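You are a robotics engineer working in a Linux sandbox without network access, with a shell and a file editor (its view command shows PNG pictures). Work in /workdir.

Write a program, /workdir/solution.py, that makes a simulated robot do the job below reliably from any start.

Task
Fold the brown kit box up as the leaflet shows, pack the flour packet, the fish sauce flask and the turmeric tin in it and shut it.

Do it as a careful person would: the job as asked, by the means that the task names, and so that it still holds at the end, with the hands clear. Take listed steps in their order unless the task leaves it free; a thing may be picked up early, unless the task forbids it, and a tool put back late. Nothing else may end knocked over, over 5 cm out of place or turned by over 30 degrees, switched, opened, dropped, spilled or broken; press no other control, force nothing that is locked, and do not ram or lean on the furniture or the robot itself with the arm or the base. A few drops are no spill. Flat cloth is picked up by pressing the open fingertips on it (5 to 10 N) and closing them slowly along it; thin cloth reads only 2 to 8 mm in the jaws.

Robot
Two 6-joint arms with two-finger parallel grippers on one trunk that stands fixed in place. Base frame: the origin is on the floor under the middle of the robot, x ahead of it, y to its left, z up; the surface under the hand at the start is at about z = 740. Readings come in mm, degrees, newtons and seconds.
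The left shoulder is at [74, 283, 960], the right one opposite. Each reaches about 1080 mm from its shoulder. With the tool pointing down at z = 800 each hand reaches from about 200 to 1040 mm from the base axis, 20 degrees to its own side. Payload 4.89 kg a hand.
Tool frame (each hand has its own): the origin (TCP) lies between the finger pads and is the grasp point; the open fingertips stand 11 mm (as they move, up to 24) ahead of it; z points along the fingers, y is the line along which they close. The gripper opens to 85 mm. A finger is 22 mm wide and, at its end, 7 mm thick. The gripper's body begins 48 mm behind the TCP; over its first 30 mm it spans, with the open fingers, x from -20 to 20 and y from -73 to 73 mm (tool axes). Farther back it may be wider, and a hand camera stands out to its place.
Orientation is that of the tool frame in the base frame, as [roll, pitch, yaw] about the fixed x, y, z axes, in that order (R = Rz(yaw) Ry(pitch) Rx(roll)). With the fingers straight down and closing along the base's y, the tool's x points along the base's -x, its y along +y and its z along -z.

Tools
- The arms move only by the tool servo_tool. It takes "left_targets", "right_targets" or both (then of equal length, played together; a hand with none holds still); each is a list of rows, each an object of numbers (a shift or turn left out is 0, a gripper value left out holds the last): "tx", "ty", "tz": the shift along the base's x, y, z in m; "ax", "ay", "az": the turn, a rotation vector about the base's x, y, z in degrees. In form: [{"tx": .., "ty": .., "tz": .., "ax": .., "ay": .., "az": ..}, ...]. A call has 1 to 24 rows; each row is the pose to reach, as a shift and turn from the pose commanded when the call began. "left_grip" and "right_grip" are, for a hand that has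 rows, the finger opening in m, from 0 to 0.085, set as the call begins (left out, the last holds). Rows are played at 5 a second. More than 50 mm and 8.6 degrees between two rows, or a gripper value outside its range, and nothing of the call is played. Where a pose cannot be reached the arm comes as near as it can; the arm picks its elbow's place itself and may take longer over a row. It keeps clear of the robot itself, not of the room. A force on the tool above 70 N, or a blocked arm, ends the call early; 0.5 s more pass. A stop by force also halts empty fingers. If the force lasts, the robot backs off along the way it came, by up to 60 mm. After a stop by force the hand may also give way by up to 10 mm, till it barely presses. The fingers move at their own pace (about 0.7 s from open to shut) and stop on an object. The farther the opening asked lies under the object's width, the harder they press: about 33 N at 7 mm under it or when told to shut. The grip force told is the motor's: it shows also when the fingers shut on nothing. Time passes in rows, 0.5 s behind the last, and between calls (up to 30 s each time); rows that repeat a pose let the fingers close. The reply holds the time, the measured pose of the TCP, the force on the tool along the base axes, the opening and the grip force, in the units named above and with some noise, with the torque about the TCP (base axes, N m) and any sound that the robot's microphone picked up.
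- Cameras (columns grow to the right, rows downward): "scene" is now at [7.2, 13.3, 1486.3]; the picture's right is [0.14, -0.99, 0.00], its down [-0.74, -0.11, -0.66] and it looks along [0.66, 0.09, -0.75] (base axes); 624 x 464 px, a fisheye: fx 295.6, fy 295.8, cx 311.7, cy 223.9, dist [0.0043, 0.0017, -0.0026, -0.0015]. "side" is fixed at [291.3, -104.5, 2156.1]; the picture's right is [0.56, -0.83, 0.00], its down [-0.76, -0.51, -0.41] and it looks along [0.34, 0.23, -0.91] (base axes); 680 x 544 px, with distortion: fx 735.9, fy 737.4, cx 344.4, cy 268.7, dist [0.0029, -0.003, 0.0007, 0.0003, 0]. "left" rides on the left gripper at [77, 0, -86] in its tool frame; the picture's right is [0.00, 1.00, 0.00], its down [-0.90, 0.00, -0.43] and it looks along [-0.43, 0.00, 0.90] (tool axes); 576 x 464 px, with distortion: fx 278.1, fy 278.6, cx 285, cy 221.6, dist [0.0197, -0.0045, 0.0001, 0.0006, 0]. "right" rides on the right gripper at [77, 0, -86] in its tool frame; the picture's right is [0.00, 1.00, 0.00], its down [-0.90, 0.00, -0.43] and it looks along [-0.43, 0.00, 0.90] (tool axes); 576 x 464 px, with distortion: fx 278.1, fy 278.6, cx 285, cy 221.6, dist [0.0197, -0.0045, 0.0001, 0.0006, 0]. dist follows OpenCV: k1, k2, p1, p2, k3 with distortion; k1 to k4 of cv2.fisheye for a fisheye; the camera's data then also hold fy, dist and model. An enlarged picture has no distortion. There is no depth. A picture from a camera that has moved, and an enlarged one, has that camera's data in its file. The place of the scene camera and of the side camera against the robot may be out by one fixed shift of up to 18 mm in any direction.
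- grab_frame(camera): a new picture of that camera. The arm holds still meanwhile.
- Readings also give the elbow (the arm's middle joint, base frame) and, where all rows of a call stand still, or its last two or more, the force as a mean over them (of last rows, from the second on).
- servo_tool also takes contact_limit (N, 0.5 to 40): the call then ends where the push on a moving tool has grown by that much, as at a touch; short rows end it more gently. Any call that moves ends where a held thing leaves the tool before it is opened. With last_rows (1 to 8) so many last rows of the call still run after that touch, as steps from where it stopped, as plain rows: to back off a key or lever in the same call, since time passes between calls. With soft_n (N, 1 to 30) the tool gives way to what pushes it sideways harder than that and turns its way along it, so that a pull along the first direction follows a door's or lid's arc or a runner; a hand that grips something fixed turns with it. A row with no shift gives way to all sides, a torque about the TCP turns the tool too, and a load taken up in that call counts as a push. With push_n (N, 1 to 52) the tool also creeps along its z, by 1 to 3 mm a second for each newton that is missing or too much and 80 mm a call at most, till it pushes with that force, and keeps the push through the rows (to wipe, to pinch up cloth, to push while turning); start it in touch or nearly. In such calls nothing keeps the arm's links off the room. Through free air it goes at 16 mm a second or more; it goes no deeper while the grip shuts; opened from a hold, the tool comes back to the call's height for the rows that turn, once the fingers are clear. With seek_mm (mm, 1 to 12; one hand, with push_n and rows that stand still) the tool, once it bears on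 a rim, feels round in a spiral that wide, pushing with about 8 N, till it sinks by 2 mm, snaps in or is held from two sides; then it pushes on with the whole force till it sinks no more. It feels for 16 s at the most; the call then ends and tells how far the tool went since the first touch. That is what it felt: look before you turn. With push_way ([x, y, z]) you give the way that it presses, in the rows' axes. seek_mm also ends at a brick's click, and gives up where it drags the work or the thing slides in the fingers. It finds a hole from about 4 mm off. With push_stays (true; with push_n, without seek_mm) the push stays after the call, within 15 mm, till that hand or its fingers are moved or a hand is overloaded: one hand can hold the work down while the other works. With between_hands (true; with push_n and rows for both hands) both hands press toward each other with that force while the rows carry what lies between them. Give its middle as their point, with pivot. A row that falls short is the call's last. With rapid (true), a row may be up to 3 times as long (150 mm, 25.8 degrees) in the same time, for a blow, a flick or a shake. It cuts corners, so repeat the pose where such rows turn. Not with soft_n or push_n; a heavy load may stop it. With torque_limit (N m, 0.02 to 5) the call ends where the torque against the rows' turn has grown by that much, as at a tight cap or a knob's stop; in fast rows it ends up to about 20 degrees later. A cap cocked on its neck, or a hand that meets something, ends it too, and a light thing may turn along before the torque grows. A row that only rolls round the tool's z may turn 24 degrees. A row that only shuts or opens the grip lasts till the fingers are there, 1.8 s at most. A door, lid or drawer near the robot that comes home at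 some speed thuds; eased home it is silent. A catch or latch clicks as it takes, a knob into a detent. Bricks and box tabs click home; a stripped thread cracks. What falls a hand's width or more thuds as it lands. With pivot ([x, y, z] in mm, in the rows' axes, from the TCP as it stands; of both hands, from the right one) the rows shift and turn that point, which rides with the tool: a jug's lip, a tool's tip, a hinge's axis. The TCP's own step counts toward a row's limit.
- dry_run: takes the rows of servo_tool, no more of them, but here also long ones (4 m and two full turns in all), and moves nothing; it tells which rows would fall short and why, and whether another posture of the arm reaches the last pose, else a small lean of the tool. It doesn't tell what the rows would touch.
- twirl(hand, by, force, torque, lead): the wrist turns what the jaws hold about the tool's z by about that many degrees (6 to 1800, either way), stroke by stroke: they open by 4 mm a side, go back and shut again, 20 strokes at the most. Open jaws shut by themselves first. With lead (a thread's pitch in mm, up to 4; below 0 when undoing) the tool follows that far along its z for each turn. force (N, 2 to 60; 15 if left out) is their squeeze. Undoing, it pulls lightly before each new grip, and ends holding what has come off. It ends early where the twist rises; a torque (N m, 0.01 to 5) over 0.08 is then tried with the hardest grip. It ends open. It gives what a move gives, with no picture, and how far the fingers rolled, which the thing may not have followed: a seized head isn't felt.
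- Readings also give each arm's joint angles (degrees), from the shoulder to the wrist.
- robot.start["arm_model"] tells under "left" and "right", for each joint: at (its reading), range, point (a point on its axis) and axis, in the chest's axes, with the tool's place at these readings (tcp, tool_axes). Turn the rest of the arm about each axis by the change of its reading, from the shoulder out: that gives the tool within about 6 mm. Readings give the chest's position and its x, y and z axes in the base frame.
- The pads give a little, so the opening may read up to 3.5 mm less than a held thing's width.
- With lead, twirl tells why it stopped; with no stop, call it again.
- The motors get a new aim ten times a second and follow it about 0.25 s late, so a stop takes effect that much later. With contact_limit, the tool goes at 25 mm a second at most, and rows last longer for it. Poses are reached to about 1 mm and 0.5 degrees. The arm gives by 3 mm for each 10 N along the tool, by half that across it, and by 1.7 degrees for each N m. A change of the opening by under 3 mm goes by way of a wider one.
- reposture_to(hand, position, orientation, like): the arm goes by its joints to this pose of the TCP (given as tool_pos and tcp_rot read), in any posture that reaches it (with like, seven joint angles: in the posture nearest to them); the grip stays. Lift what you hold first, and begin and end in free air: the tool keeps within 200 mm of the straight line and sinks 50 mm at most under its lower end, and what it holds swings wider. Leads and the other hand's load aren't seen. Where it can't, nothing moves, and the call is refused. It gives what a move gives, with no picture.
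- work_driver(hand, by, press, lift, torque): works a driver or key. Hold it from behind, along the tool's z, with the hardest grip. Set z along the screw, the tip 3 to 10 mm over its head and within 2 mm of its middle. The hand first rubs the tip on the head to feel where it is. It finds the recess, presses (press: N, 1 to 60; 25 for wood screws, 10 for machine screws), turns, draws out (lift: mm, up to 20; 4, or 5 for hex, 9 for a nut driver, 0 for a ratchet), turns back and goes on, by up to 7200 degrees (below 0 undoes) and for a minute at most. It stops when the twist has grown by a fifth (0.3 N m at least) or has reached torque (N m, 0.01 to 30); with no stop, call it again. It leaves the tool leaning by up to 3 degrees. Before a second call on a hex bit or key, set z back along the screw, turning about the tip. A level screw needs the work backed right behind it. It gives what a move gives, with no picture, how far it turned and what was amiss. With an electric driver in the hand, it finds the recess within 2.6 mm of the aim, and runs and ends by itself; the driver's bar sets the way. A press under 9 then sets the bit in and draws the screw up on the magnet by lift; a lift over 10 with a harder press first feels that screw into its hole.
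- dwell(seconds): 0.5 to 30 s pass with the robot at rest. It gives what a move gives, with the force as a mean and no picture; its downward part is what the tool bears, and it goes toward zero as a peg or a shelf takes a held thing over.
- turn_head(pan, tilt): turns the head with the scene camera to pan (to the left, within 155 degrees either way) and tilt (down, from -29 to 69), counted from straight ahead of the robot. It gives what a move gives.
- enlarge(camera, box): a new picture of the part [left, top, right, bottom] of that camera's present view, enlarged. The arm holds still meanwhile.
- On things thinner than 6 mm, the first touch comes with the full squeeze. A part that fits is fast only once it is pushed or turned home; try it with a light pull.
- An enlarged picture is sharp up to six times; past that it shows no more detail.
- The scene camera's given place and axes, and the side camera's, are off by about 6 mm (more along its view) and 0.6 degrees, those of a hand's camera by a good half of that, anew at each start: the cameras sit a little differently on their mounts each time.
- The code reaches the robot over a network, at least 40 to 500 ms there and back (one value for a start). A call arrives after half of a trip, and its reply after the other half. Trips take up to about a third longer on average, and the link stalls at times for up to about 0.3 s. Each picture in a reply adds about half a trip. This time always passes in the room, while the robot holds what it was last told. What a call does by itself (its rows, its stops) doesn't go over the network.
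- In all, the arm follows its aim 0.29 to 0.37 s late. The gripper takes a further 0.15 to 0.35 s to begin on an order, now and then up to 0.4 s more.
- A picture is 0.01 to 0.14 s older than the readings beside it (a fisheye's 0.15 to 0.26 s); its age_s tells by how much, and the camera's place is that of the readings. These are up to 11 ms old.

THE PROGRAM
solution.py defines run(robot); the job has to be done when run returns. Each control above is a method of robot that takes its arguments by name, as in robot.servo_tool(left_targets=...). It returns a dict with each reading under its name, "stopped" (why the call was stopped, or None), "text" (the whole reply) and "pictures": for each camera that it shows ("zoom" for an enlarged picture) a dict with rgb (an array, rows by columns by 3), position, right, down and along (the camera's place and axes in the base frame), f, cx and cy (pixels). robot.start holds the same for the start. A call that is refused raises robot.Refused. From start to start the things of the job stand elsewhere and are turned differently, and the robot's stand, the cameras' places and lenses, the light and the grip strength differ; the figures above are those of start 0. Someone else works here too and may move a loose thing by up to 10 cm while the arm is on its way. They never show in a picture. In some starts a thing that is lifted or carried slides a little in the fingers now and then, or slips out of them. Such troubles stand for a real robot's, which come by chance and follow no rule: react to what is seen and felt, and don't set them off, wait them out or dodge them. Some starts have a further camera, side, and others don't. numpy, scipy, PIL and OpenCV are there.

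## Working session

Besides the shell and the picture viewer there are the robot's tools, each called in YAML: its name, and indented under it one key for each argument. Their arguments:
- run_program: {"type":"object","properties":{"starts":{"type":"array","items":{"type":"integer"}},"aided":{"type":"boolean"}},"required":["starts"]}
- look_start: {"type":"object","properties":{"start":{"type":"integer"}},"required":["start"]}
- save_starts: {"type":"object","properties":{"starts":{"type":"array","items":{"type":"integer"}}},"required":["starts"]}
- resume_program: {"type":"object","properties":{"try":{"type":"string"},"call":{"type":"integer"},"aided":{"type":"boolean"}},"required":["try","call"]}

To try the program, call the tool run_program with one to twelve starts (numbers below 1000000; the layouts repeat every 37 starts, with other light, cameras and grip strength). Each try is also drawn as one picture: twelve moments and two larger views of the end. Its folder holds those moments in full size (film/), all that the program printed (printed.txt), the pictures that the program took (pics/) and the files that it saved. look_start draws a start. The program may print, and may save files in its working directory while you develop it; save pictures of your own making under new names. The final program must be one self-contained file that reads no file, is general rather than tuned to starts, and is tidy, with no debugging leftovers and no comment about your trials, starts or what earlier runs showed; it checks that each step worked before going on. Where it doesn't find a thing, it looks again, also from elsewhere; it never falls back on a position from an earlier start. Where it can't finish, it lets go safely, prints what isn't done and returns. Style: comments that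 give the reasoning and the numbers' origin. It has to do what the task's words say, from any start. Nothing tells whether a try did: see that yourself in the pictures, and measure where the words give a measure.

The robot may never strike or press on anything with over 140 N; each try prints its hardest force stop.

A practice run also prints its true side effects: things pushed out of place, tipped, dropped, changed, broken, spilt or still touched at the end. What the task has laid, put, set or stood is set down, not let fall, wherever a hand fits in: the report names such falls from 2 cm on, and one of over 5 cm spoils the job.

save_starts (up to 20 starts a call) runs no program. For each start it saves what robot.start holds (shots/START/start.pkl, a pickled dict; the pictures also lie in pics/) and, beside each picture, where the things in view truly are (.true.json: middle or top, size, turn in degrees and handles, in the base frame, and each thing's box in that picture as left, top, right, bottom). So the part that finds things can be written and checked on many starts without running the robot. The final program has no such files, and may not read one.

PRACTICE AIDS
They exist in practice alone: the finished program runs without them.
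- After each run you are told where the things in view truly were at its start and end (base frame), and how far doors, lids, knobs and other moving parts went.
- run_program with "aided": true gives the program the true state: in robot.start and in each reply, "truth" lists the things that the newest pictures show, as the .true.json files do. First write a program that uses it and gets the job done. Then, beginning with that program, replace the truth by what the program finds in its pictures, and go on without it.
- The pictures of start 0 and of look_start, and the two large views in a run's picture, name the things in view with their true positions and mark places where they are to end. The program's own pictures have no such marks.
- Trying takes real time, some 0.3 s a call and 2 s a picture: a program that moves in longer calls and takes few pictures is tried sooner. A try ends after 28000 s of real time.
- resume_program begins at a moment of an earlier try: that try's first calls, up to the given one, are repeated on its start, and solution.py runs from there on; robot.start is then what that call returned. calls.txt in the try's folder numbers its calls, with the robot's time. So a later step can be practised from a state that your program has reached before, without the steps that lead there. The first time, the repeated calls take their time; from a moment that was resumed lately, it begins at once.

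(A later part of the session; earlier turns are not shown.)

```bash
cd /workdir; cat runs/025*/log.txt | cut -c1-260; echo; cat runs/026*/log.txt | cut -c1-260
```

```text
   >> stopped in row 7 (left hand): touch 
hold t 8.6 l tip[ 0.1 10.5  4.7] err[0. 0. 0.] F[-0.1 -3.6 14.6] w62.5
drag t 12.0 l tip[  0.2 -57.4   1.7] err[0. 0. 0.] F[-0.4  4.6 12.2] w63.2
  snap 0 edge  box ([624.0, 67.0, 741.0], -90.0, 0)
  snap 0 rest fwall=-1.1 box ([623.0, 68.0, 751.0], -89.0, 7)
   >> stopped in row 5 (left hand): touch 
hold t 31.3 l tip[ 20.1 -29.    7. ] err[0. 0. 0.] F[-1.3 -0.8 29.9] w62.8
  snap 1 held bwall=7.6 fwall=1.3 lid=5.5 box ([623.0, 68.0, 741.0], -89.0, 0)
up t 36.1 r tip[ 50.3  26.6 214.9] err[ 0.3 -0.9  0.2] F[ 0.5  0.7 -0.8] w0.1
slide t 38.2 r tip[50.5 52.5 58.6] err[ 0.5 -0.5  1.7] F[-0.4  1.9  3.3] w0.1
top t 40.6 r tip[51.3 23.1 45.4] err[1.3 3.3 2.2] F[-1.4  9.6  3. ] w0.1
===== back t 51.2
  snap 1  bwall=72.8 fwall=1.2 rlwing=1.5 box ([623.0, 68.0, 741.0], -89.0, 0)
   >> stopped in row 6 (left hand): touch 
hold t 65.2 l tip[-14.7  23.7   2.4] err[0. 0. 0.] F[ -1.8 -10.9  33.3] w63.7
a120 t 70.8 r tip[ 50.2 -36.8  55.7] err[ 0.2 -1.3  1.7] F[ 0.7 -2.3 -0.8] w0.1
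top t 72.6 r tip[ 50.  -14.5  39.9] err[ 0.  -1.3  2.7] F[ 0.7 -9.   2.6] w0.1
  snap 1 rel bwall=69.1 fwall=83.4 lfear=-1.0 rfear=-1.0 rlwing=1.3 box ([625.0, 67.0, 741.0], -88.0, 0)
===== front t 103.5
pinch t 112.7 l tip[-40.  -56.5  43.9] err[0. 0. 0.] F[-1.5 -2.9 11.7] w3.4
  snap 1 pinched bwall=68.0 fwall=89.9 lfear=-1.0 rfear=-1.0 box ([625.0, 67.0, 742.0], -88.0, 0)
swept t 125.4 r tip[63.9 38.8 14.4] err[0. 0. 0.] F[-0.7 -0.6  0.7] w0.1
swept t 137.7 r tip[ 63.5 -40.1  15.1] err[ 0.7 -0.1  0.1] F[1.6 0.7 0.3] w0.1
  snap 1  fwall=83.7 lfear=-0.9 rbear=77.0 rfear=86.5 rlwing=1.3 box ([625.0, 67.0, 741.0], -88.0, 0)
===== earsR t 147.1
pinch t 160.0 r tip[ 39.5 -56.9  43.8] err[0. 0. 0.] F[ 0.8 -2.1 10.7] w3.3
  snap 1 pinched bwall=64.2 fwall=90.3 lfear=-0.9 rbear=76.9 rfear=86.5 rlwing=1.3 box ([624.0, 67.0, 741.0], -88.0, 0)
swept t 174.9 l tip[-61.8  40.1  17.2] err[0. 0. 0.] F[-1.  -0.3  0. ] w0.0
swept t 187.3 l tip[-63.8 -39.   15.8] err[0. 0. 0.] F[-0.6  0.4  1. ] w0.0
===== ears t 190.7
down t 200.0 r tip[ 39.1 -55.7  43.5] err[0. 0. 0.] F[ 0.7 -1.7 11. ] w2.6
  snap 1  bwall=63.7 fwall=90.0 lbear=78.2 lfear=86.1 liwall=8.4 lowall=13.2 lwtop=9.1 rbear=76.8 rfear=86.4 rwtop=0.8 box ([625.0, 67.0, 742.0], -88.0, 0)
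a90 t 204.2 l tip[-101.3   -8.9  135.6] err[0. 0. 0.] F[ 0.2 -0.4  0.3] w0.0
===== side t 204.2
  snap 1  fwall=84.0 lbear=78.2 lfear=86.1 liwall=1.3 lowall=39.8 lwtop=1.3 rfear=86.4 rwtop=0.8 box ([625.0, 67.0, 741.0], -88.0, 0)
===== unp t 212.9
ear t 221.0 r tip[91.  38.4 46.7] err[ 0.  -0.1 -0.2] F[ 0.2 -0.1  0. ] w2.6
down t 223.0 r tip[90.6 38.7 46.3] err[0. 0. 0.] F[ 0.9 -2.4  7. ] w2.6
  snap 1 ear bwall=63.4 fwall=83.9 liwall=1.2 lowall=38.8 lwtop=1.2 rbear=89.4 rfear=86.3 rlwing=1.2 rwtop=0.8 box ([627.0, 67.0, 742.0], -89.0, 0)
upright t 225.7 r tip[90.7 21.4 34.4] err[0. 0. 0.] F[ 0.6 -2.6  9.7] w2.6
  snap 1  bwall=88.2 fwall=83.7 liwall=1.2 lowall=33.7 lwtop=1.2 rbear=88.6 rfear=86.3 rlwing=1.2 rwtop=0.8 box ([628.0, 68.0, 741.0], -90.0, 0)
===== prop t 225.7
a90 t 229.7 l tip[-102.6    6.7  137.7] err[0. 0. 0.] F[-1.   0.  -0.7] w0.0
r160 t 233.8 l tip[-77.6   2.2  99.6] err[0. 0. 0.] F[-1.3  0.5  0.8] w76.1
down t 236.2 l tip[-78.    4.7  38.6] err[-0.   0.7  0.6] F[ 1.2 -1.   1.5] w76.1
w46 t 238.2 l tip[-84.9   4.5  23.4] err[0.1 0.5 0.4] F[ 0.4 -0.1  2.5] w46.4
w24 t 240.4 l tip[-87.4   4.6  20.3] err[3.1 0.6 1.3] F[8.3 3.4 1.2] w25.6
w12 t 242.6 l tip[-89.8   5.   21. ] err[0.7 1.  2. ] F[-0.9  2.7  4.6] w15.6
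w7 t 244.6 l tip[-90.7   4.7  20.6] err[-0.2  0.7  1.6] F[-2.1  0.4  2.3] w10.2
  snap 1 w7 bwall=88.5 lbear=89.6 lfear=89.6 liwall=105.6 lowall=90.0 lwtop=74.6 rbear=89.2 rfear=86.2 rlwing=1.2 rwtop=0.8 box ([627.0, 69.0, 742.0], -88.0, 0)
   >>  ['heard: click, click']
seat t 248.5 l tip[-90.2   4.5   6.8] err[0. 0. 0.] F[-3.8 -3.9 49.2] w10.2
  snap 1 seat bwall=88.9 lbear=89.6 lfear=89.6 liwall=89.2 lowall=90.0 lwtop=91.2 rbear=89.3 rfear=86.2 rlwing=1.2 rwtop=0.7 box ([627.0, 68.0, 741.0], -89.0, 0)
  snap 1  bwall=89.0 fwall=84.3 lbear=89.5 lfear=89.5 liwall=89.6 lowall=89.9 lwtop=90.8 rlwing=1.2 box ([626.0, 68.0, 742.0], -90.0, 0)
down t 266.7 l tip[-90.    7.5  44.7] err[0. 0. 0.] F[-1.6 -2.3 11.8] w9.6
  snap 1  bwall=89.0 fwall=84.3 lbear=89.9 lfear=89.9 liwall=89.6 lowall=90.3 lwtop=90.8 riwall=7.3 rowall=13.4 rwtop=8.0 box ([645.0, 68.0, 742.0], -90.0, 0)
a90 t 271.0 r tip[103.4   7.  138.7] err[0. 0. 0.] F[-0.7 -0.2 -0.5] w0.0
r160 t 275.2 r tip[78.3  4.9 99. ] err[0. 0. 0.] F[ 0.9 -0.4  1.3] w76.3
down t 277.4 r tip[76.7  3.4 37.8] err[-1.3 -0.6 -0.2] F[ 0.2 -1.5  2.2] w76.3
w46 t 279.4 r tip[84.1  3.1 22.5] err[0. 0. 0.] F[-1.2  0.6  1.3] w46.7
   >> stopped in row 5 (right hand): the held thing left the tool; the commanded pose is now the measured one 
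w24 t 282.4 r tip[87.7  4.1 20.3] err[-2.8  0.1  1.3] F[-7.9  2.5  2.4] w24.9
w12 t 284.6 r tip[90.1  4.1 21.3] err[-0.4  0.1  2.3] F[-1.9  0.5  3.9] w14.4
w7 t 286.6 r tip[91.4  4.6 21.2] err[0.9 0.6 2.2] F[0.2 2.1 2.8] w9.6
  snap 1 w7 lbear=89.5 lfear=89.5 liwall=89.4 lowall=89.7 lwtop=91.0 rbear=89.6 rfear=89.6 riwall=109.4 rowall=90.0 rwtop=70.7 box ([646.0, 67.0, 741.0], -90.0, 0)
   >>  ['heard: click, click']
seat t 290.5 r tip[90.9  6.2  7.8] err[0. 0. 0.] F[ 7.  -5.2 47.5] w9.3
  snap 1 seat lbear=89.5 lfear=89.5 liwall=89.4 lowall=89.9 lwtop=91.0 rbear=89.7 rfear=89.7 riwall=88.1 rowall=90.1 rwtop=92.3 box ([646.0, 67.0, 741.0], -90.0, 0)
===== tray t 292.1
  snap 1 tray lfear=89.5 liwall=89.6 lowall=89.6 lwtop=89.9 rbear=89.5 rfear=89.5 riwall=87.7 rlwing=1.1 rowall=89.6 rwtop=91.7 box ([645.0, 67.0, 741.0], -90.0, 0)
grasp t 307.9 r tip[355.4  78.7   2.7] err[ 0.4 -0.3 -2.3] F[-1.1 -3.7 14.4] w36.0
weight [-0.05, -0.05, -0.39]
over t 315.5 r tip[34.8  2.1 15.8] err[0. 0. 0.] F[ 0.6 -0.5 -0.7] w36.0
   >> stopped in row 6 (right hand): touch 
set t 317.6 r tip[34.   5.1  8.7] err[0. 0. 0.] F[-0.2  0.5  0.5] w36.0
  snap 2 packed rlwing=1.1 box ([646.0, 68.0, 741.0], -90.0, 0)
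  at [34.  6. 11.] 0 -180.0
grasp t 328.6 l tip[-385.4   18.4    4.9] err[-0.4  0.4 -0.1] F[-1.2 -0.1  0.6] w51.9
weight [-0.19, -0.09, -0.72]
over t 336.2 l tip[-33.4   3.6  18.5] err[0. 0. 0.] F[ 0.2 -0.1 -0.3] w51.9
   >> stopped in row 6 (left hand): touch 
set t 337.9 l tip[-31.3   4.1  12.8] err[0. 0. 0.] F[-1.   0.3  0.2] w51.9
  snap 2 packed rlwing=1.1 box ([646.0, 68.0, 741.0], -90.0, 0)
  at [-31.   4.  11.] 0 180.0
grasp t 348.9 r tip[282.6 192.2   3.7] err[0. 0. 0.] F[-0.1 -0.8  0.3] w51.1
weight [-0.08, 0.0, -0.41]
over t 357.0 r tip[-23.9   1.6  32.7] err[0. 0. 0.] F[-0.7 -0.2 -0.2] w51.1
   >> stopped in row 7 (right hand): touch 
set t 359.1 r tip[-25.8   4.9  24.8] err[0. 0. 0.] F[-0.1  0.6  0.9] w51.1
  snap 2 packed rlwing=1.1 box ([646.0, 68.0, 741.0], -90.0, 0)
  at [-25.   5.  28.] 0 -55.0
===== packed t 364.7
lid t 372.9 l tip[-62.6  58.9 139. ] err[-0.6 -0.1 -0. ] F[0.1 0.5 1.1] w2.8
  snap 2 lid bwall=86.6 fwall=84.5 lid=3.4 rlwing=1.1 box ([644.0, 68.0, 741.0], -90.0, 0)
tuck t 383.4 r tip[ 46.6  12.4 180. ] err[-1.4  1.2  2.3] F[0.2 1.1 4.1] w0.0
wing t 394.4 r tip[ 51.4  56.4 140.2] err[0. 0. 0.] F[ 1.1  0.3 -0.5] w76.4
vice t 396.4 r tip[ 39.7  55.5 134.8] err[-0.3  0.5 -0.2] F[-0.6  1.9  1. ] w11.7
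===== wingR t 401.2
pinch t 415.1 r tip[ 12.3 -57.   42. ] err[0. 0. 0.] F[ 0.3  0.4 11.9] w2.7
  snap 2 pinched fwall=89.3 lid=3.1 tflap=55.7 box ([644.0, 68.0, 741.0], -90.0, 0)
wing t 425.2 l tip[-51.5  55.6 137.9] err[-1.5 -1.4 -0.1] F[-2.  -0.2 -0.2] w76.4
  snap 2 wing fwall=90.2 llwing=134.1 tflap=55.2 box ([644.0, 68.0, 742.0], -90.0, 0)
vice t 427.4 l tip[-41.   53.1 135.4] err[0. 0. 0.] F[0.8 0.2 0.1] w11.4
  snap 3 vice fwall=89.9 llwing=169.1 lid=-1.4 tflap=55.1 box ([644.0, 68.0, 742.0], -90.0, 0)
  snap 3 wing rel bwall=90.1 fwall=89.9 rlwing=89.6 box ([644.0, 68.0, 742.0], -90.0, 0)
===== wingL t 433.0
  snap 3 wings llwing=90.3 lid=-1.2 rlwing=89.6 box ([644.0, 68.0, 741.0], -90.0, 0)
===== wings t 438.5
stop t 444.5 l tip[-7.9 66.8 31.5] err[ 0.1 -0.2 -0.5] F[-0.9  0.1  0.2] w0.3
c10 t 449.8 r tip[ -0.7  18.2 162. ] err[-0.7 -3.   0.7] F[ 0.8 -0.4  3. ] w53.8
  snap 4 c10 bwall=90.1 llwing=90.3 lid=14.6 rlwing=89.6 tflap=102.1 box ([644.0, 68.0, 741.0], -90.0, 0)
c35 t 451.8 r tip[ -0.7  -9.1 130.6] err[-0.7 -4.   1.4] F[-0.2 -1.1  2.2] w54.4
  snap 5 c35 bwall=90.2 fwall=89.8 llwing=90.3 lid=36.1 rlwing=89.6 tflap=103.7 box ([644.0, 68.0, 741.0], -90.0, 0)
c46 t 453.6 r tip[ -1.4 -12.3 112.7] err[-1.4 -3.5  1.9] F[-0.2 -0.6  3.6] w65.1
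  snap 5 c46 bwall=90.2 fwall=89.8 llwing=90.3 lid=44.0 rlwing=89.6 tflap=104.3 box ([644.0, 68.0, 741.0], -90.0, 0)
c54 t 456.6 r tip[ -1.  -10.9  98.1] err[-1.  -3.3  0.5] F[-0.7 -1.6  2.7] w75.1
  snap 5 c54 bwall=91.0 fwall=89.8 llwing=90.3 lid=50.0 rlwing=89.6 tflap=106.5 box ([645.0, 68.0, 741.0], -90.0, 0)
c61 t 458.0 r tip[ -0.9 -11.6  96.7] err[-0.9 -2.1  3.1] F[0.  1.4 5. ] w76.2
  snap 6 c61 bwall=91.1 fwall=89.8 llwing=90.3 lid=51.2 rlwing=89.6 tflap=105.6 box ([645.0, 68.0, 741.0], -90.0, 0)
c90 t 461.5 r tip[ -0.9 -36.7  78.6] err[-0.9 -2.2  2.1] F[-0.2  0.5  3.7] w86.2
  snap 6 c90 bwall=91.1 fwall=89.8 llwing=90.3 lid=81.0 rlwing=89.6 tflap=60.9 box ([632.0, 69.0, 741.0], -90.0, 0)
  snap 7 rel1 bwall=91.0 fwall=89.8 llwing=90.3 lid=64.9 rlwing=89.6 tflap=61.4 box ([633.0, 68.0, 741.0], -90.0, 0)
   >> stopped in row 6 (right hand): touch 
press t 469.7 r tip[  0.1 -35.1  79.2] err[0. 0. 0.] F[ 0.4 -0.6  3.9] w0.4
  snap 7 press bwall=90.9 fwall=90.0 llwing=90.2 lid=86.7 rlwing=89.6 tflap=38.8 box ([645.0, 68.0, 741.0], -90.0, 0)
  snap 7 held bwall=91.0 fwall=90.1 llwing=90.2 lid=86.5 rlwing=89.5 tflap=42.0 box ([645.0, 68.0, 741.0], -90.0, 0)
  snap 7 rel bwall=91.0 fwall=90.1 llwing=90.2 lid=64.3 rlwing=89.5 tflap=47.9 box ([646.0, 68.0, 741.0], -90.0, 0)
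  snap 8 end bwall=91.0 llwing=90.2 lid=54.2 rlwing=89.5 tflap=48.1 box ([646.0, 68.0, 741.0], -90.0, 0)
  snap 9 end bwall=91.0 llwing=90.2 lid=54.2 rlwing=89.5 tflap=48.1 box ([646.0, 68.0, 741.0], -90.0, 0)

  snap 0 start llwing=90.3 lid=-1.3 rlwing=89.4 box ([644.0, 68.0, 741.0], -90.0, 0)
stop t 441.5 l tip[-7.9 66.5 31.6] err[ 0.1 -0.5 -0.4] F[ 1.2  0.4 -0.1] w0.0
c33 t 448.8 r tip[ -0.4  -9.4 134.1] err[-0.4 -2.4  2.2] F[ 0.2 -0.2  3.8] w54.8
  snap 1 c33 bwall=90.9 llwing=90.3 lid=33.0 rlwing=89.4 tflap=98.9 box ([644.0, 68.0, 741.0], -90.0, 0)
clamp t 450.8 r tip[ -0.4  -6.6 131.4] err[-0.4 -3.4  2.3] F[-0.2 -0.7  1.9] w47.1
  snap 1 clamp bwall=91.1 llwing=90.3 lid=33.6 rlwing=89.4 tflap=110.9 box ([645.0, 68.0, 741.0], -90.0, 0)
c48 t 452.9 r tip[ -1.3 -18.  114.3] err[-1.3 -2.8  2.3] F[-1.6 -0.8  1.7] w47.0
  snap 1 c48 bwall=91.1 fwall=89.8 llwing=90.3 lid=47.6 rlwing=89.3 tflap=110.9 box ([645.0, 69.0, 741.0], -90.0, 0)
c62 t 455.3 r tip[ -1.1 -25.   94.9] err[-1.1 -3.   1.3] F[ 0.4 -1.3  2.1] w47.0
  snap 2 c62 bwall=91.0 fwall=89.8 llwing=90.3 lid=61.6 rlwing=89.3 tflap=110.7 box ([646.0, 69.0, 741.0], -90.0, 0)
up t 457.9 r tip[ -1.6 -29.3 102.3] err[-1.6 -2.2  1.9] F[ 1.4 -0.3  4.3] w46.7
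  snap 3 up bwall=91.0 fwall=89.8 llwing=90.3 lid=65.1 rlwing=89.3 tflap=106.4 box ([645.0, 69.0, 741.0], -90.0, 0)
open t 459.4 r tip[ -1.1 -45.4 100.6] err[0. 0. 0.] F[-0.1 -0.4  0. ] w76.9
c87 t 462.0 r tip[  0.2 -45.4  79.8] err[0.2 1.5 1.4] F[-2.1 -0.6  3.3] w77.4
  snap 3 c87 bwall=91.0 fwall=89.6 llwing=90.3 lid=84.1 rlwing=89.3 tflap=95.2 box ([644.0, 68.0, 741.0], -90.0, 0)
home t 464.2 r tip[  0.2 -44.2  70.5] err[0.2 2.3 3.4] F[0.1 1.8 8.4] w78.6
  snap 4 home bwall=91.0 fwall=89.3 llwing=90.3 lid=91.4 rlwing=89.3 tflap=88.3 box ([644.0, 68.0, 741.0], -90.0, 0)
  snap 4 rel1 bwall=91.0 fwall=89.3 llwing=90.3 lid=91.4 rlwing=89.3 tflap=88.3 box ([644.0, 68.0, 741.0], -90.0, 0)
  snap 5 rel1b bwall=91.0 fwall=89.3 llwing=90.3 lid=91.4 rlwing=89.3 tflap=88.3 box ([644.0, 68.0, 741.0], -90.0, 0)
press t 481.2 r tip[  0.1 -35.2  71.4] err[0. 0. 0.] F[ 2.2 -1.3 14.5] w0.3
  snap 5 press bwall=90.8 fwall=89.2 llwing=90.3 lid=91.7 rlwing=89.3 tflap=87.9 box ([644.0, 69.0, 741.0], -90.0, 0)
  snap 5 held bwall=90.8 fwall=89.2 llwing=90.3 lid=91.7 rlwing=89.3 tflap=87.9 box ([644.0, 69.0, 741.0], -90.0, 0)
  snap 5 rel bwall=90.8 fwall=89.2 llwing=90.3 lid=91.7 rlwing=89.3 tflap=88.0 box ([644.0, 69.0, 741.0], -90.0, 0)
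  snap 6 end bwall=90.8 llwing=90.3 lid=91.7 rlwing=89.3 box ([644.0, 69.0, 741.0], -90.0, 0)
  snap 7 end bwall=90.8 llwing=90.3 lid=91.7 rlwing=89.3 box ([644.0, 69.0, 741.0], -90.0, 0)
```

```bash
cd /workdir; cat tools/tv1.py; echo ------; cat tools/tv2.py; echo ------; cat tools/mock.py; echo -----; cat rep; ls tools exp; ls runs; ls runs/025_start0 runs/025_start0/pics | head -80
```

```text
import sys,pickle,json,glob,time
exec(open('/workdir/src/a_geometry.py').read()+open('/workdir/src/b_vision.py').read())
np.set_printoptions(suppress=True,precision=1)
def draw(view,st,reach=3,k=2):
    im=cv2.resize(view.picture['rgb'],None,fx=k,fy=k); m=match_edges(view,st,reach); px=view.project(st,rim_points(panel_frames(st),m[0],m[1]))
    for p,f,a in zip(px,m[3],m[1]): cv2.circle(im,tuple(np.int32(np.clip((p+.5)*k-.5,-999,9999)*8)),10,(255,0,0) if np.isnan(f[0]) else (0,255,0) if a else (255,255,255),-1,16,3)
    return im
def load(n):
    s=pickle.load(open(f'/workdir/shots/{n}/start.pkl','rb')); T={}
    for g in glob.glob(f'/workdir/shots/{n}/pics/*.true.json'):
        for t in json.load(open(g))['things']: T[t['name']]=t
    return s,T
def mounts(*cams): return {f'{c} {e}':(1 if e=='halo' else (12 if c=='scene' else 3) if e[0]=='d' else (.6 if c=='scene' else .35)) for c in cams for e in MOUNT}
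if __name__=='__main__':
  for n in range(37):
    s,T=load(n); V={c:View(c,s['pictures'][c]) for c in('scene','left','right')}; b=T['brown kit box']; t0=time.time()
    st=search_blank(V['scene'],blank_state()); E=lambda st:vec(st['x']-b['centre'][0],st['y']-b['centre'][1],wrap(st['yaw']-b['yaw'])); e0=E(st)
    st,k=fit_box([V['left'],V['right']],st,dict(x=20,y=20,yaw=3),(30,20,12,8,5)); e1=E(st)
    st,k=fit_box([V['scene']],st,mounts('scene'),(30,20,12,8,5))
    st,k=fit_box(list(V.values()),st,dict(x=20,y=20,yaw=3,**mounts('scene','left','right')),(8,5,3,2.5))
    try: ed=find_table_edge([V['left'],V['right']],st); ed=(round(ed[0]),round(np.degrees(ed[1]),1))
    except Trouble as e: ed=None
    out=[]
    for nm in GOODS:
        t=T[nm]; G=Grid((750,0),(400,750),2); al=(G.points[...,0]>(ed[0] if ed else 380)-15)&~grow(G.draw(flat_outlines(st['x'],st['y'],st['yaw'])),1)
        g=find_good(V['scene'],st,nm,G,al); h=find_good(V['left' if 'flour' in nm else 'right'],st,nm,Grid(t['centre'][:2],130,1))
        f=lambda g:None if g is None else '(%.0f %.0f a%.0f %.0fx%.0f)'%(*(g[0]-t['centre'][:2]),wrap(g[1]-t['yaw'],180)*('tin' not in nm),g[2],g[3])
        out+=[f(g),f(h)]
    print(n,e0,E(st),[round(agreement(v,st)[1],2) for v in V.values()].__repr__().replace('np.float64',''),ed,*out,'%.1fs'%(time.time()-t0))
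------
import sys; sys.path.insert(0,'/workdir/tools')
from tv1 import *
def pic(f):
    p={k:(np.array(v) if isinstance(v,list) else v) for k,v in json.load(open(f+'.json')).items()}; p['rgb']=cv2.imread(f+'.png')[:,:,::-1].copy(); return p
SH={'bwall':'back','fwall':'front','lid':'lid','tflap':'tuck'}
for h in HANDS: SH.update({h[0]+'fear':h+' front ear',h[0]+'bear':h+' back ear',h[0]+'owall':h+' outer',h[0]+'iwall':h+' inner',h[0]+'wtop':h+' top',h[0]+'lwing':h+' wing'})
def series(d):
    F=[f[:-4] for f in sorted(glob.glob(f'/workdir/runs/{d}/pics/*zoom.png'))]; L=[l for l in open(f'/workdir/runs/{d}/log.txt') if l.startswith('  snap')]; st=blank_state(); out=[]
    for f,l in zip(F,L):
        a={SH[k]:float(v) for k,v in re.findall(r'(\w+)=(-?[\d.]+)',l)}; c,yaw,_=eval(l[l.index('box (')+4:]); st={**st,**a,'x':c[0],'y':c[1],'yaw':yaw}; out.append((f,st,a))
    return out
if __name__=='__main__':
    S=series(sys.argv[1]); rng=np.random.default_rng(0)
    v=View('scene',pic(S[0][0])); cal,k=fit_box([v],S[0][1],mounts('scene'),(30,20,12,8,5,3,2.5)); cal={k:x for k,x in cal.items() if k.startswith('scene')}; print(k,np.array(list(cal.values())))
    ims=[]
    for i,(f,tr,a) in enumerate(S):
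        v=View('scene',pic(f)); tr={**tr,**cal}; sp=dict(x=4,y=4,yaw=2,**{k:4 for k in list(PANELS)[1:] if abs(tr[k])>.1 or k=='lid' and tr['back']})
        st={**tr,**{k:tr[k]+rng.normal()*s*.7 for k,s in sp.items()}}; t0=time.time(); st,k=fit_box([v],st,sp)
        print(i,f[-8:-5],k,'%.2f'%agreement(v,st)[1],vec(*[st[k]-tr[k] for k in('x','y','yaw')]),' '.join(f"{s}{st[k]-tr[k]:+.1f}" for s,k in SH.items() if k in a),'%.1fs'%(time.time()-t0)); ims.append(draw(v,st,2,1))
    ix=[int(x) for x in sys.argv[2:]]
    if ix: cv2.imwrite('/workdir/pics/o.jpg',np.vstack([np.hstack([ims[j] for j in ix[i:i+3]]) for i in range(0,len(ix),3)])[:,:,::-1])
------
"""Kinematic stand-in for the robot: only catches Python errors and row-limit violations."""
import sys,os,pickle,json,glob,runpy,numpy as np
from scipy.spatial.transform import Rotation as Rot
sys.path.insert(0,'/workdir/tools')
from kin import Kin
class Refused(Exception): pass
class M:
    Refused=Refused
    def __init__(s,n=0):
        s.start=pickle.load(open(f'/workdir/shots/{n}/start.pkl','rb'))
        T={}
        for f in glob.glob(f'/workdir/shots/{n}/pics/*.true.json'):
            for t in json.load(open(f))['things']: T[t['name']]=t
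        s.start['truth']=list(T.values()); s.st=dict(s.start); s.n=0; s.rows=0
        s.K={h:Kin(s.start['arm_model'][h]) for h in('left','right')}; s.q={h:s.K[h].at.copy() for h in s.K}
    def servo_tool(s,**k):
        s.st=dict(s.st); s.n+=1
        for h in('left','right'):
            R=k.get(h+'_targets')
            if not R: continue
            assert len(R)<=24
            pt=np.zeros(3); pr=Rot.identity()
            for r in R:
                t=np.array([r.get(a,0) for a in('tx','ty','tz')])*1000; v=Rot.from_rotvec([r.get(a,0) for a in('ax','ay','az')],degrees=True)
                assert np.linalg.norm(t-pt)<=50.01 and np.degrees((v*pr.inv()).magnitude())<=8.61,(h,t-pt,np.degrees((v*pr.inv()).magnitude()))
                pt,pr=t,v
                q,e=s.K[h].ik(s.st[h+'_tool_pos']+t,(v*Rot.from_euler('xyz',s.st[h+'_tcp_rot'],degrees=True)).as_matrix(),s.q[h]); g=s.K[h].rng
                if e>1 or (q<g[:,0]).any() or (q>g[:,1]).any() or np.abs(q-s.q[h]).max()>25: print('IK call',s.n,h,q.round(),round(e))
                s.q[h]=q
            s.st[h+'_tool_pos']=list(s.st[h+'_tool_pos']+t); s.st[h+'_tcp_rot']=list((v*Rot.from_euler('xyz',s.st[h+'_tcp_rot'],degrees=True)).as_euler('xyz',degrees=True))
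            if h+'_grip' in k: s.st[h+'_gripper_width']=k[h+'_grip']*1000
            n=len(R)
        s.st['time']+=n*.2+.6
        s.st['text']=''; return s.st
    def dwell(s,seconds): return s.st
    def turn_head(s,pan,tilt): return s.st
    def dry_run(s,**k): return s.st
    def grab_frame(s,camera): return dict(s.st,pictures={camera:s.start['pictures'][camera]})
    def enlarge(s,camera,box): return dict(s.st,pictures={'zoom':s.start['pictures'][camera]})
os.makedirs('/tmp/mock',exist_ok=True); os.chdir('/tmp/mock')
m=M(int(sys.argv[1]) if len(sys.argv)>1 else 0); runpy.run_path('/workdir/solution.py')['run'](m); print('mock ok',m.n,'calls',round(m.st['time']),'s')
-----
#!/bin/sh
cat /workdir/exp/lib.py "$@" > /tmp/rep_sol.py && python3 /workdir/tools/replica.py ${START:-0} /tmp/rep_sol.py 2>&1 | tail -5; cat /tmp/rep/log.txt
exp:
e1.py
e2.py
e3.py
e4.py
e5.py
e6.py
e7.py
lib.py
p.py
p2.py
p3.py
r.py
r2.py
r3.py
scan.py
scan2.py
t1.py
t2.py
t3.py
t4.py
t5.py
t6.py

tools:
kin.py
mock.py
mont.py
rect.py
replica.py
scansum.py
summ.py
tv1.py
tv2.py
003_start0
004_start0
005_start0
006_start0
007_start0
008_start0
009_start0
010_start0
011_start0
012_start0
013_start0
014_start0
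015_start0
016_start0
017_start0
018_start0
019_start0
020_start0
021_start0
022_start0
023_start0
024_start0
024_start37
025_start0
026_start0
027_start0
028_start0
029_start0
030_start0
runs/025_start0:
calls.txt
film
film.png
log.txt
pics
printed.txt
replies.txt
sheet0.jpg
sheet1.jpg
solution.py

runs/025_start0/pics:
000_left.json
000_left.png
000_right.json
000_right.png
000_scene.json
000_scene.png
000_side.json
000_side.png
009_zoom.json
009_zoom.png
016_zoom.json
016_zoom.png
021_zoom.json
021_zoom.png
033_zoom.json
033_zoom.png
047_zoom.json
047_zoom.png
053_zoom.json
053_zoom.png
069_zoom.json
069_zoom.png
076_zoom.json
076_zoom.png
094_zoom.json
094_zoom.png
101_zoom.json
101_zoom.png
107_zoom.json
107_zoom.png
109_zoom.json
109_zoom.png
119_zoom.json
119_zoom.png
122_zoom.json
122_zoom.png
129_zoom.json
129_zoom.png
135_zoom.json
135_zoom.png
146_zoom.json
146_zoom.png
148_zoom.json
148_zoom.png
155_zoom.json
155_zoom.png
166_zoom.json
166_zoom.png
178_zoom.json
178_zoom.png
189_zoom.json
189_zoom.png
193_zoom.json
193_zoom.png
209_zoom.json
209_zoom.png
214_zoom.json
214_zoom.png
216_zoom.json
216_zoom.png
220_zoom.json
220_zoom.png
224_zoom.json
224_zoom.png
229_zoom.json
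229_zoom.png
231_zoom.json
```

View /workdir/start0/pics/000_scene.png

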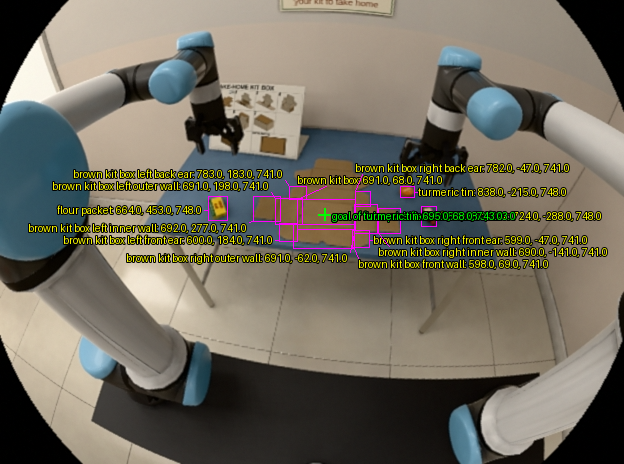

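View /workdir/runs/025_start0/film.png

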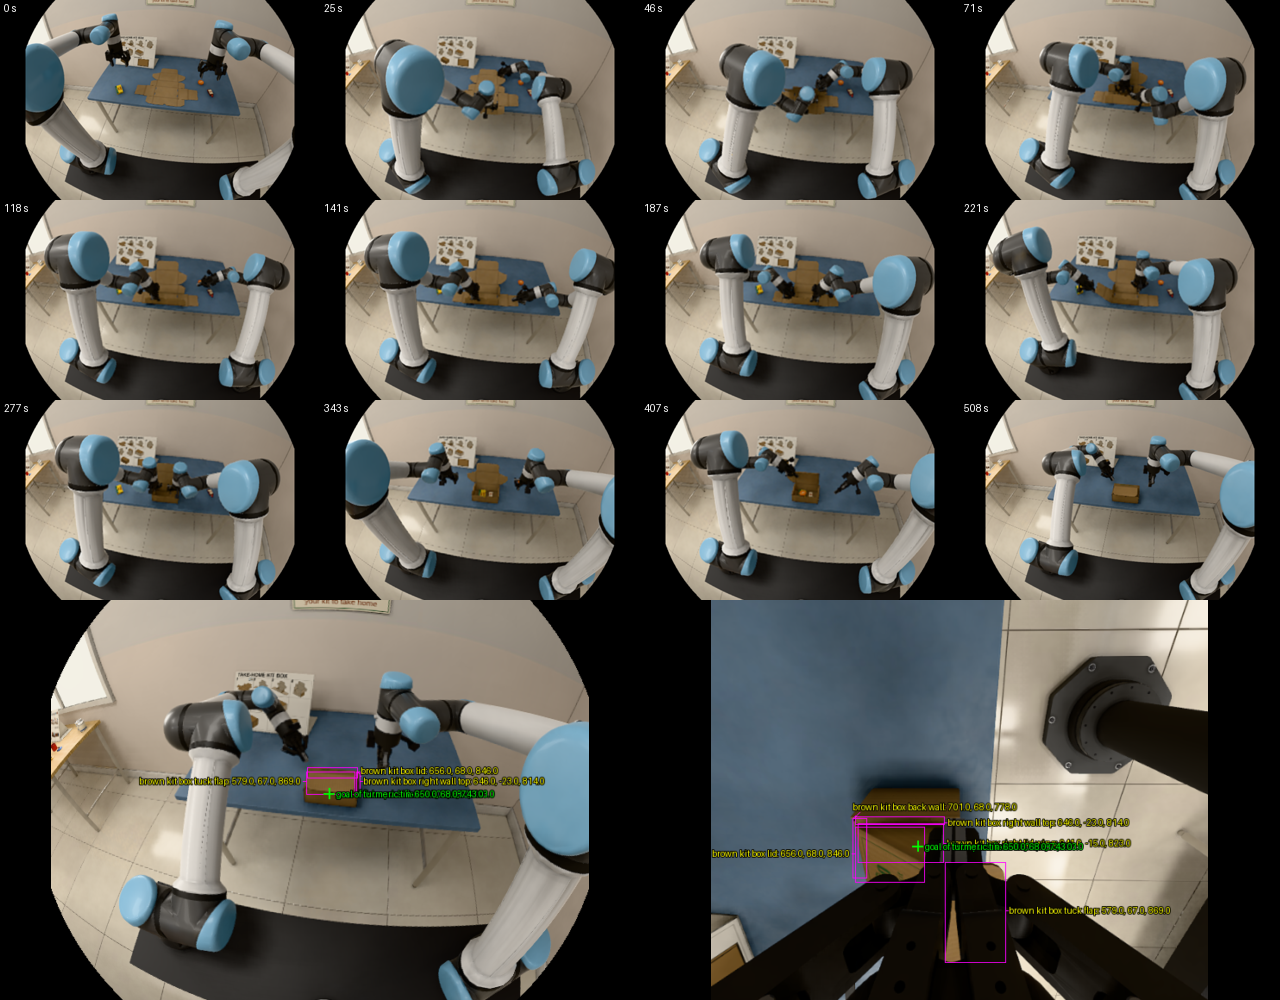

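```bash
cd /workdir; python3 tools/tv1.py 2>&1 | cut -c1-250; tail -30 runs/026*/printed.txt; cat tools/kin.py
```

```text
0 [23. -8.  2.] [ 2.  -0.9 -0.1] [(0.14), (0.67), (0.74)] None (-3 -5 a-3 93x48) (1 -1 a-0 92x54) None (-1 -2 a-0 74x32) (-2 0 a0 48x46) (0 -1 a0 49x48) 2.2s
1 [10.  3.  2.] [-2.4  1.1  0.1] [(0.32), (0.73), (0.56)] None (-6 1 a1 92x56) (-4 0 a1 94x55) None (-3 0 a0 75x32) (-4 4 a0 44x42) (-3 1 a-0 50x49) 2.1s
2 [2. 4. 1.] [-4.2 -2.2 -0.3] [(0.42), (0.69), (0.65)] None (-6 -4 a0 96x54) (-5 -3 a0 91x54) None (-4 -4 a-0 78x33) (-7 0 a-0 48x46) (-5 -2 a0 49x48) 2.1s
3 [9. 1. 2.] [-1.9  0.2  0. ] [(0.37), (0.75), (0.64)] None (-6 -4 a1 94x50) (-1 -0 a-1 93x55) None (-4 -1 a-1 77x31) (-7 -1 a0 38x34) (-4 -1 a-0 49x48) 2.0s
4 [ 8. -7. -1.] [-0.6  1.2  0.3] [(0.12), (0.8), (0.42)] None (-6 -0 a-0 97x55) (-1 -0 a-0 93x52) None (-2 -1 a0 78x33) (-4 1 a0 51x48) (-2 -1 a0 51x50) 2.1s
5 [-1. -2.  0.] [ 5.9 -1.7  0.3] [(0.41), (0.53), (0.52)] None (6 -4 a-1 96x54) (9 -6 a1 89x50) None (7 -4 a-0 73x33) (2 -0 a0 49x44) (4 -3 a-0 48x48) 2.1s
6 [ 1.  7. -1.] [ 2.1 -3.9  0.1] [(0.3), (0.65), (0.81)] (548, np.float64(0.0)) (-1 -1 a-1 98x59) (3 -3 a-1 91x53) None (2 -5 a-2 76x31) (-1 -2 a0 52x48) (1 -3 a-0 50x50) 2.1s
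7 [ 3. -2.  0.] [-1.2  0.4 -0.3] [(0.4), (0.6), (0.44)] None (-5 -1 a0 94x51) (-0 1 a0 92x51) None (-1 -4 a0 79x35) (-3 0 a-0 46x46) (-2 -2 a0 49x48) 2.1s
8 [10.  7.  0.] [ 0.6 -0.8  0.1] [(0.44), (0.53), (0.68)] None (-3 -0 a2 94x59) (2 -0 a0 91x52) None None (-2 1 a-0 48x44) (0 -0 a0 49x48) 2.1s
9 [25. 15.  2.] [-0.2 -2.5  0.3] [(0.13), (0.63), (0.47)] (547, np.float64(0.2)) (-6 -4 a0 92x53) (-1 -1 a0 92x53) None (-17 5 a1 43x31) (-3 2 a-0 44x42) (-2 -4 a0 49x48) 2.1s
10 [5. 2. 1.] [1.9 2.9 0.3] [(0.26), (0.72), (0.43)] None (-3 2 a0 96x52) (1 2 a-0 90x49) None (20 12 a0 38x30) (0 3 a-0 52x46) None 2.4s
11 [30.  3.  0.] [-2.3 -1.3 -0.1] [(0.25), (0.77), (0.61)] (494, np.float64(0.0)) (-6 -4 a-0 93x55) (-1 -2 a0 92x54) None None (-6 -1 a-0 46x44) (-2 -2 a0 49x49) 2.1s
12 [9. 1. 0.] [-1.7  1.3 -0.3] [(0.44), (0.67), (0.43)] None (-2 -1 a0 95x60) (-1 1 a-0 93x54) None (16 -7 a-2 39x31) (-8 1 a-0 50x48) (-5 2 a0 49x48) 2.2s
13 [4. 5. 0.] [-2.8  1.6 -0. ] [(0.27), (0.79), (0.65)] None (-8 -0 a0 90x53) (-4 0 a0 93x52) None (-4 18 a4 43x32) (-5 4 a0 42x41) (-4 0 a0 50x48) 2.1s
14 [14.  4. -1.] [1.6 1.2 0.1] [(0.41), (0.54), (0.51)] None (-4 -2 a-0 91x57) (2 1 a-0 92x52) None (2 -1 a-2 77x32) (0 1 a0 50x48) (2 2 a-0 49x48) 2.2s
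15 [22. -4. -1.] [ 1.2 -0.2 -0.3] [(0.18), (0.81), (0.48)] (397, np.float64(0.2)) (1 -3 a-1 88x55) None None (-2 -1 a-0 75x32) (-2 0 a0 48x46) (-4 10 a0 48x24) 2.2s
16 [18.  9.  0.] [-0.7  4.1  0.3] [(0.17), (0.82), (0.65)] None (-5 4 a1 93x54) (-3 4 a0 92x53) None (-2 4 a-0 77x33) (-4 3 a-0 48x46) (-2 3 a0 51x49) 2.2s
17 [30.  1. -2.] [-1.2  0.3 -0.3] [(0.0), (0.65), (0.59)] None (27 17 a2 94x51) None None (-3 -2 a-1 75x32) None (-4 -0 a0 50x47) 2.1s
18 [35. 11.  2.] [2.9 0.3 0.1] [(0.32), (0.62), (0.44)] None (-3 -3 a1 93x56) (1 -2 a0 93x55) None (-0 -2 a0 75x33) (0 0 a0 48x43) (2 -0 a-0 50x49) 2.2s
19 [10.  6.  0.] [ 3.8 -1.7 -0.2] [(0.02), (0.54), (0.48)] (502, np.float64(-0.0)) (8 4 a-0 97x56) (5 -3 a1 92x53) None (3 -2 a0 76x32) (0 1 a-0 50x46) (12 -12 a-0 46x22) 2.1s
20 [ 6. 10.  0.] [ 1.2 -1.6  0.1] [(0.39), (0.78), (0.59)] None (-4 -5 a-1 97x53) (-1 -3 a-1 94x52) None (1 -2 a0 75x33) (-2 -2 a-0 50x46) (2 -4 a-0 47x46) 2.2s
21 [24.  5. -1.] [-2.  -2.1  0.3] [(0.64), (0.84), (0.54)] (444, np.float64(0.0)) (-4 -2 a-0 95x58) (-2 -3 a0 93x53) None (-1 -4 a-1 75x33) (-5 -2 a-0 44x42) (-2 -2 a0 49x48) 2.2s
22 [-4. -4. -2.] [ 2.4  0.2 -0.6] [(0.53), (0.84), (0.48)] (449, np.float64(0.2)) (-2 1 a0 94x54) (2 1 a0 92x53) None (1 1 a1 76x32) (-2 2 a-0 48x48) (2 0 a-0 49x49) 2.2s
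23 [3. 6. 1.] [ 0.7 -0.7 -0.1] [(0.49), (0.54), (0.55)] None (-1 -3 a-0 94x57) (1 -2 a1 92x53) None (-0 -0 a0 75x32) (-4 0 a0 48x46) (-1 -1 a-0 50x50) 2.2s
24 [5. 3. 1.] [0.6 4.8 0.4] [(0.32), (0.69), (0.61)] (547, np.float64(-0.3)) (-5 2 a-1 96x51) (-1 4 a0 93x52) None (-13 -8 a6 39x32) (-3 5 a0 48x46) (0 4 a0 49x49) 2.1s
25 [18.  1.  0.] [-0.8 -0.1  0.4] [(0.11), (0.47), (0.41)] None (-5 1 a-2 95x52) (-4 -2 a-0 88x53) None (-10 -13 a-29 38x37) (-3 1 a0 48x46) (1 -11 a-0 49x27) 2.2s
26 [ 6. 14.  0.] [-1.6  1.5 -0.1] [(0.44), (0.74), (0.64)] (445, np.float64(-0.2)) (-8 -3 a1 93x55) (-2 1 a-0 91x53) None (-3 0 a0 75x32) (-4 3 a0 42x41) (-1 0 a0 50x49) 2.1s
27 [19. 16.  0.] [ 2.2  2.4 -0.2] [(0.18), (0.66), (0.42)] None (-3 -2 a0 93x56) (-0 -4 a0 90x50) None (5 -3 a-2 76x32) (-2 4 a0 46x42) None 2.0s
28 [14.  3.  2.] [3.  2.3 0.2] [(0.24), (0.81), (0.76)] (449, np.float64(-0.2)) (-1 3 a2 92x58) (2 1 a1 92x52) None (2 2 a-1 77x31) (3 3 a-0 44x44) (2 2 a0 49x48) 2.0s
29 [21. -3. -1.] [ 0.6  2.3 -0.4] [(0.6), (0.48), (0.42)] None (-2 1 a-0 95x52) (2 2 a-0 91x53) None (1 1 a-0 74x32) (-3 3 a-0 48x48) (0 1 a-0 48x48) 2.2s
30 [20. 10.  2.] [3.1 1.5 0.2] [(0.29), (0.7), (0.58)] None (-3 -0 a-0 96x52) (1 1 a0 94x54) None (6 -15 a-29 36x31) (1 2 a0 48x46) (2 0 a0 49x48) 2.1s
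31 [2. 8. 0.] [ 5.5 -1.3  0.2] [(0.53), (0.85), (0.41)] None (6 -5 a-1 96x55) (6 -3 a-0 93x53) None (-11 11 a15 39x33) (2 0 a-0 38x36) (2 2 a-0 50x50) 2.2s
32 [10.  5. -2.] [ 0.3 -0.9  0.1] [(0.21), (0.76), (0.5)] None (-4 -3 a1 95x58) (-2 -1 a0 95x55) None (-1 -3 a2 77x31) (-3 0 a-0 50x50) (2 -4 a-0 47x44) 2.2s
33 [12.  9.  0.] [ 2.1  3.9 -0.3] [(0.32), (0.82), (0.39)] (449, np.float64(-0.3)) (-0 2 a-0 94x57) (2 3 a-1 92x55) (0 -16 a-17 34x28) (2 4 a1 76x32) (0 5 a-0 48x48) (4 2 a-0 47x46) 2.2s
34 [ 8. -5. -1.] [ 0.5  0.  -0.4] [(0.07), (0.74), (0.75)] None (-5 -4 a0 92x53) (-2 -1 a0 94x52) None None (-2 1 a-0 50x48) (-1 -0 a-0 50x49) 2.2s
35 [13.  5.  0.] [-0.3 -0.6  0.1] [(0.18), (0.59), (0.5)] (546, np.float64(-0.0)) (-6 -5 a-1 95x53) (-1 -3 a-0 93x54) None (-3 -2 a-1 76x33) (-5 -1 a-0 48x46) (2 -12 a-0 49x27) 2.1s
36 [39.  8.  1.] [-0.2 -3.8 -0.5] [(0.23), (0.85), (0.65)] None (-2 -5 a-2 95x48) (1 -5 a-1 91x51) None (-3 -4 a1 76x31) (-3 -3 a-0 46x46) (-2 -4 a0 50x48) 2.1s
import numpy as np
from scipy.spatial.transform import Rotation as Rot
class Kin:
    def __init__(s,m,chest=(0,0,960)):
        k=[0,1,3,4,5,6]; s.at=np.array(m['at'])[k]; s.rng=np.array(m['range'])[k]; s.P=np.array(m['point'])[k]+chest
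        s.a=np.array(m['axis'])[k]; s.a/=np.linalg.norm(s.a,axis=1)[:,None]; s.t=np.array(m['tcp'])+chest; s.R=Rot.from_matrix(np.array(m['tool_axes']).T).as_matrix()
    def fk(s,q):
        R=np.eye(3); t=np.zeros(3); P=[];Ax=[]; s.T=[]
        for i in range(6):
            P.append(R@s.P[i]+t); Ax.append(R@s.a[i])
            a=s.a[i]; th=np.radians(q[i]-s.at[i]); K=np.array([[0,-a[2],a[1]],[a[2],0,-a[0]],[-a[1],a[0],0]])
            Ri=np.eye(3)+np.sin(th)*K+(1-np.cos(th))*K@K
            t=t+R@(s.P[i]-Ri@s.P[i]); R=R@Ri; s.T.append((R,t))
        return R@s.t+t,R@s.R,np.array(P),np.array(Ax)
    def ik(s,p,R,q,n=30):
        q=np.array(q,float)
        for _ in range(n):
            t,Rc,P,Ax=s.fk(q); e=np.r_[p-t,300*Rot.from_matrix(R@Rc.T).as_rotvec()]
            if np.linalg.norm(e)<0.02: break
            J=np.vstack([np.cross(Ax,t-P).T,300*Ax.T]); d=np.degrees(np.linalg.solve(J.T@J+4*np.eye(6),J.T@e)); q+=d*min(1,15/np.abs(d).max())
        return q,np.linalg.norm(e)
```

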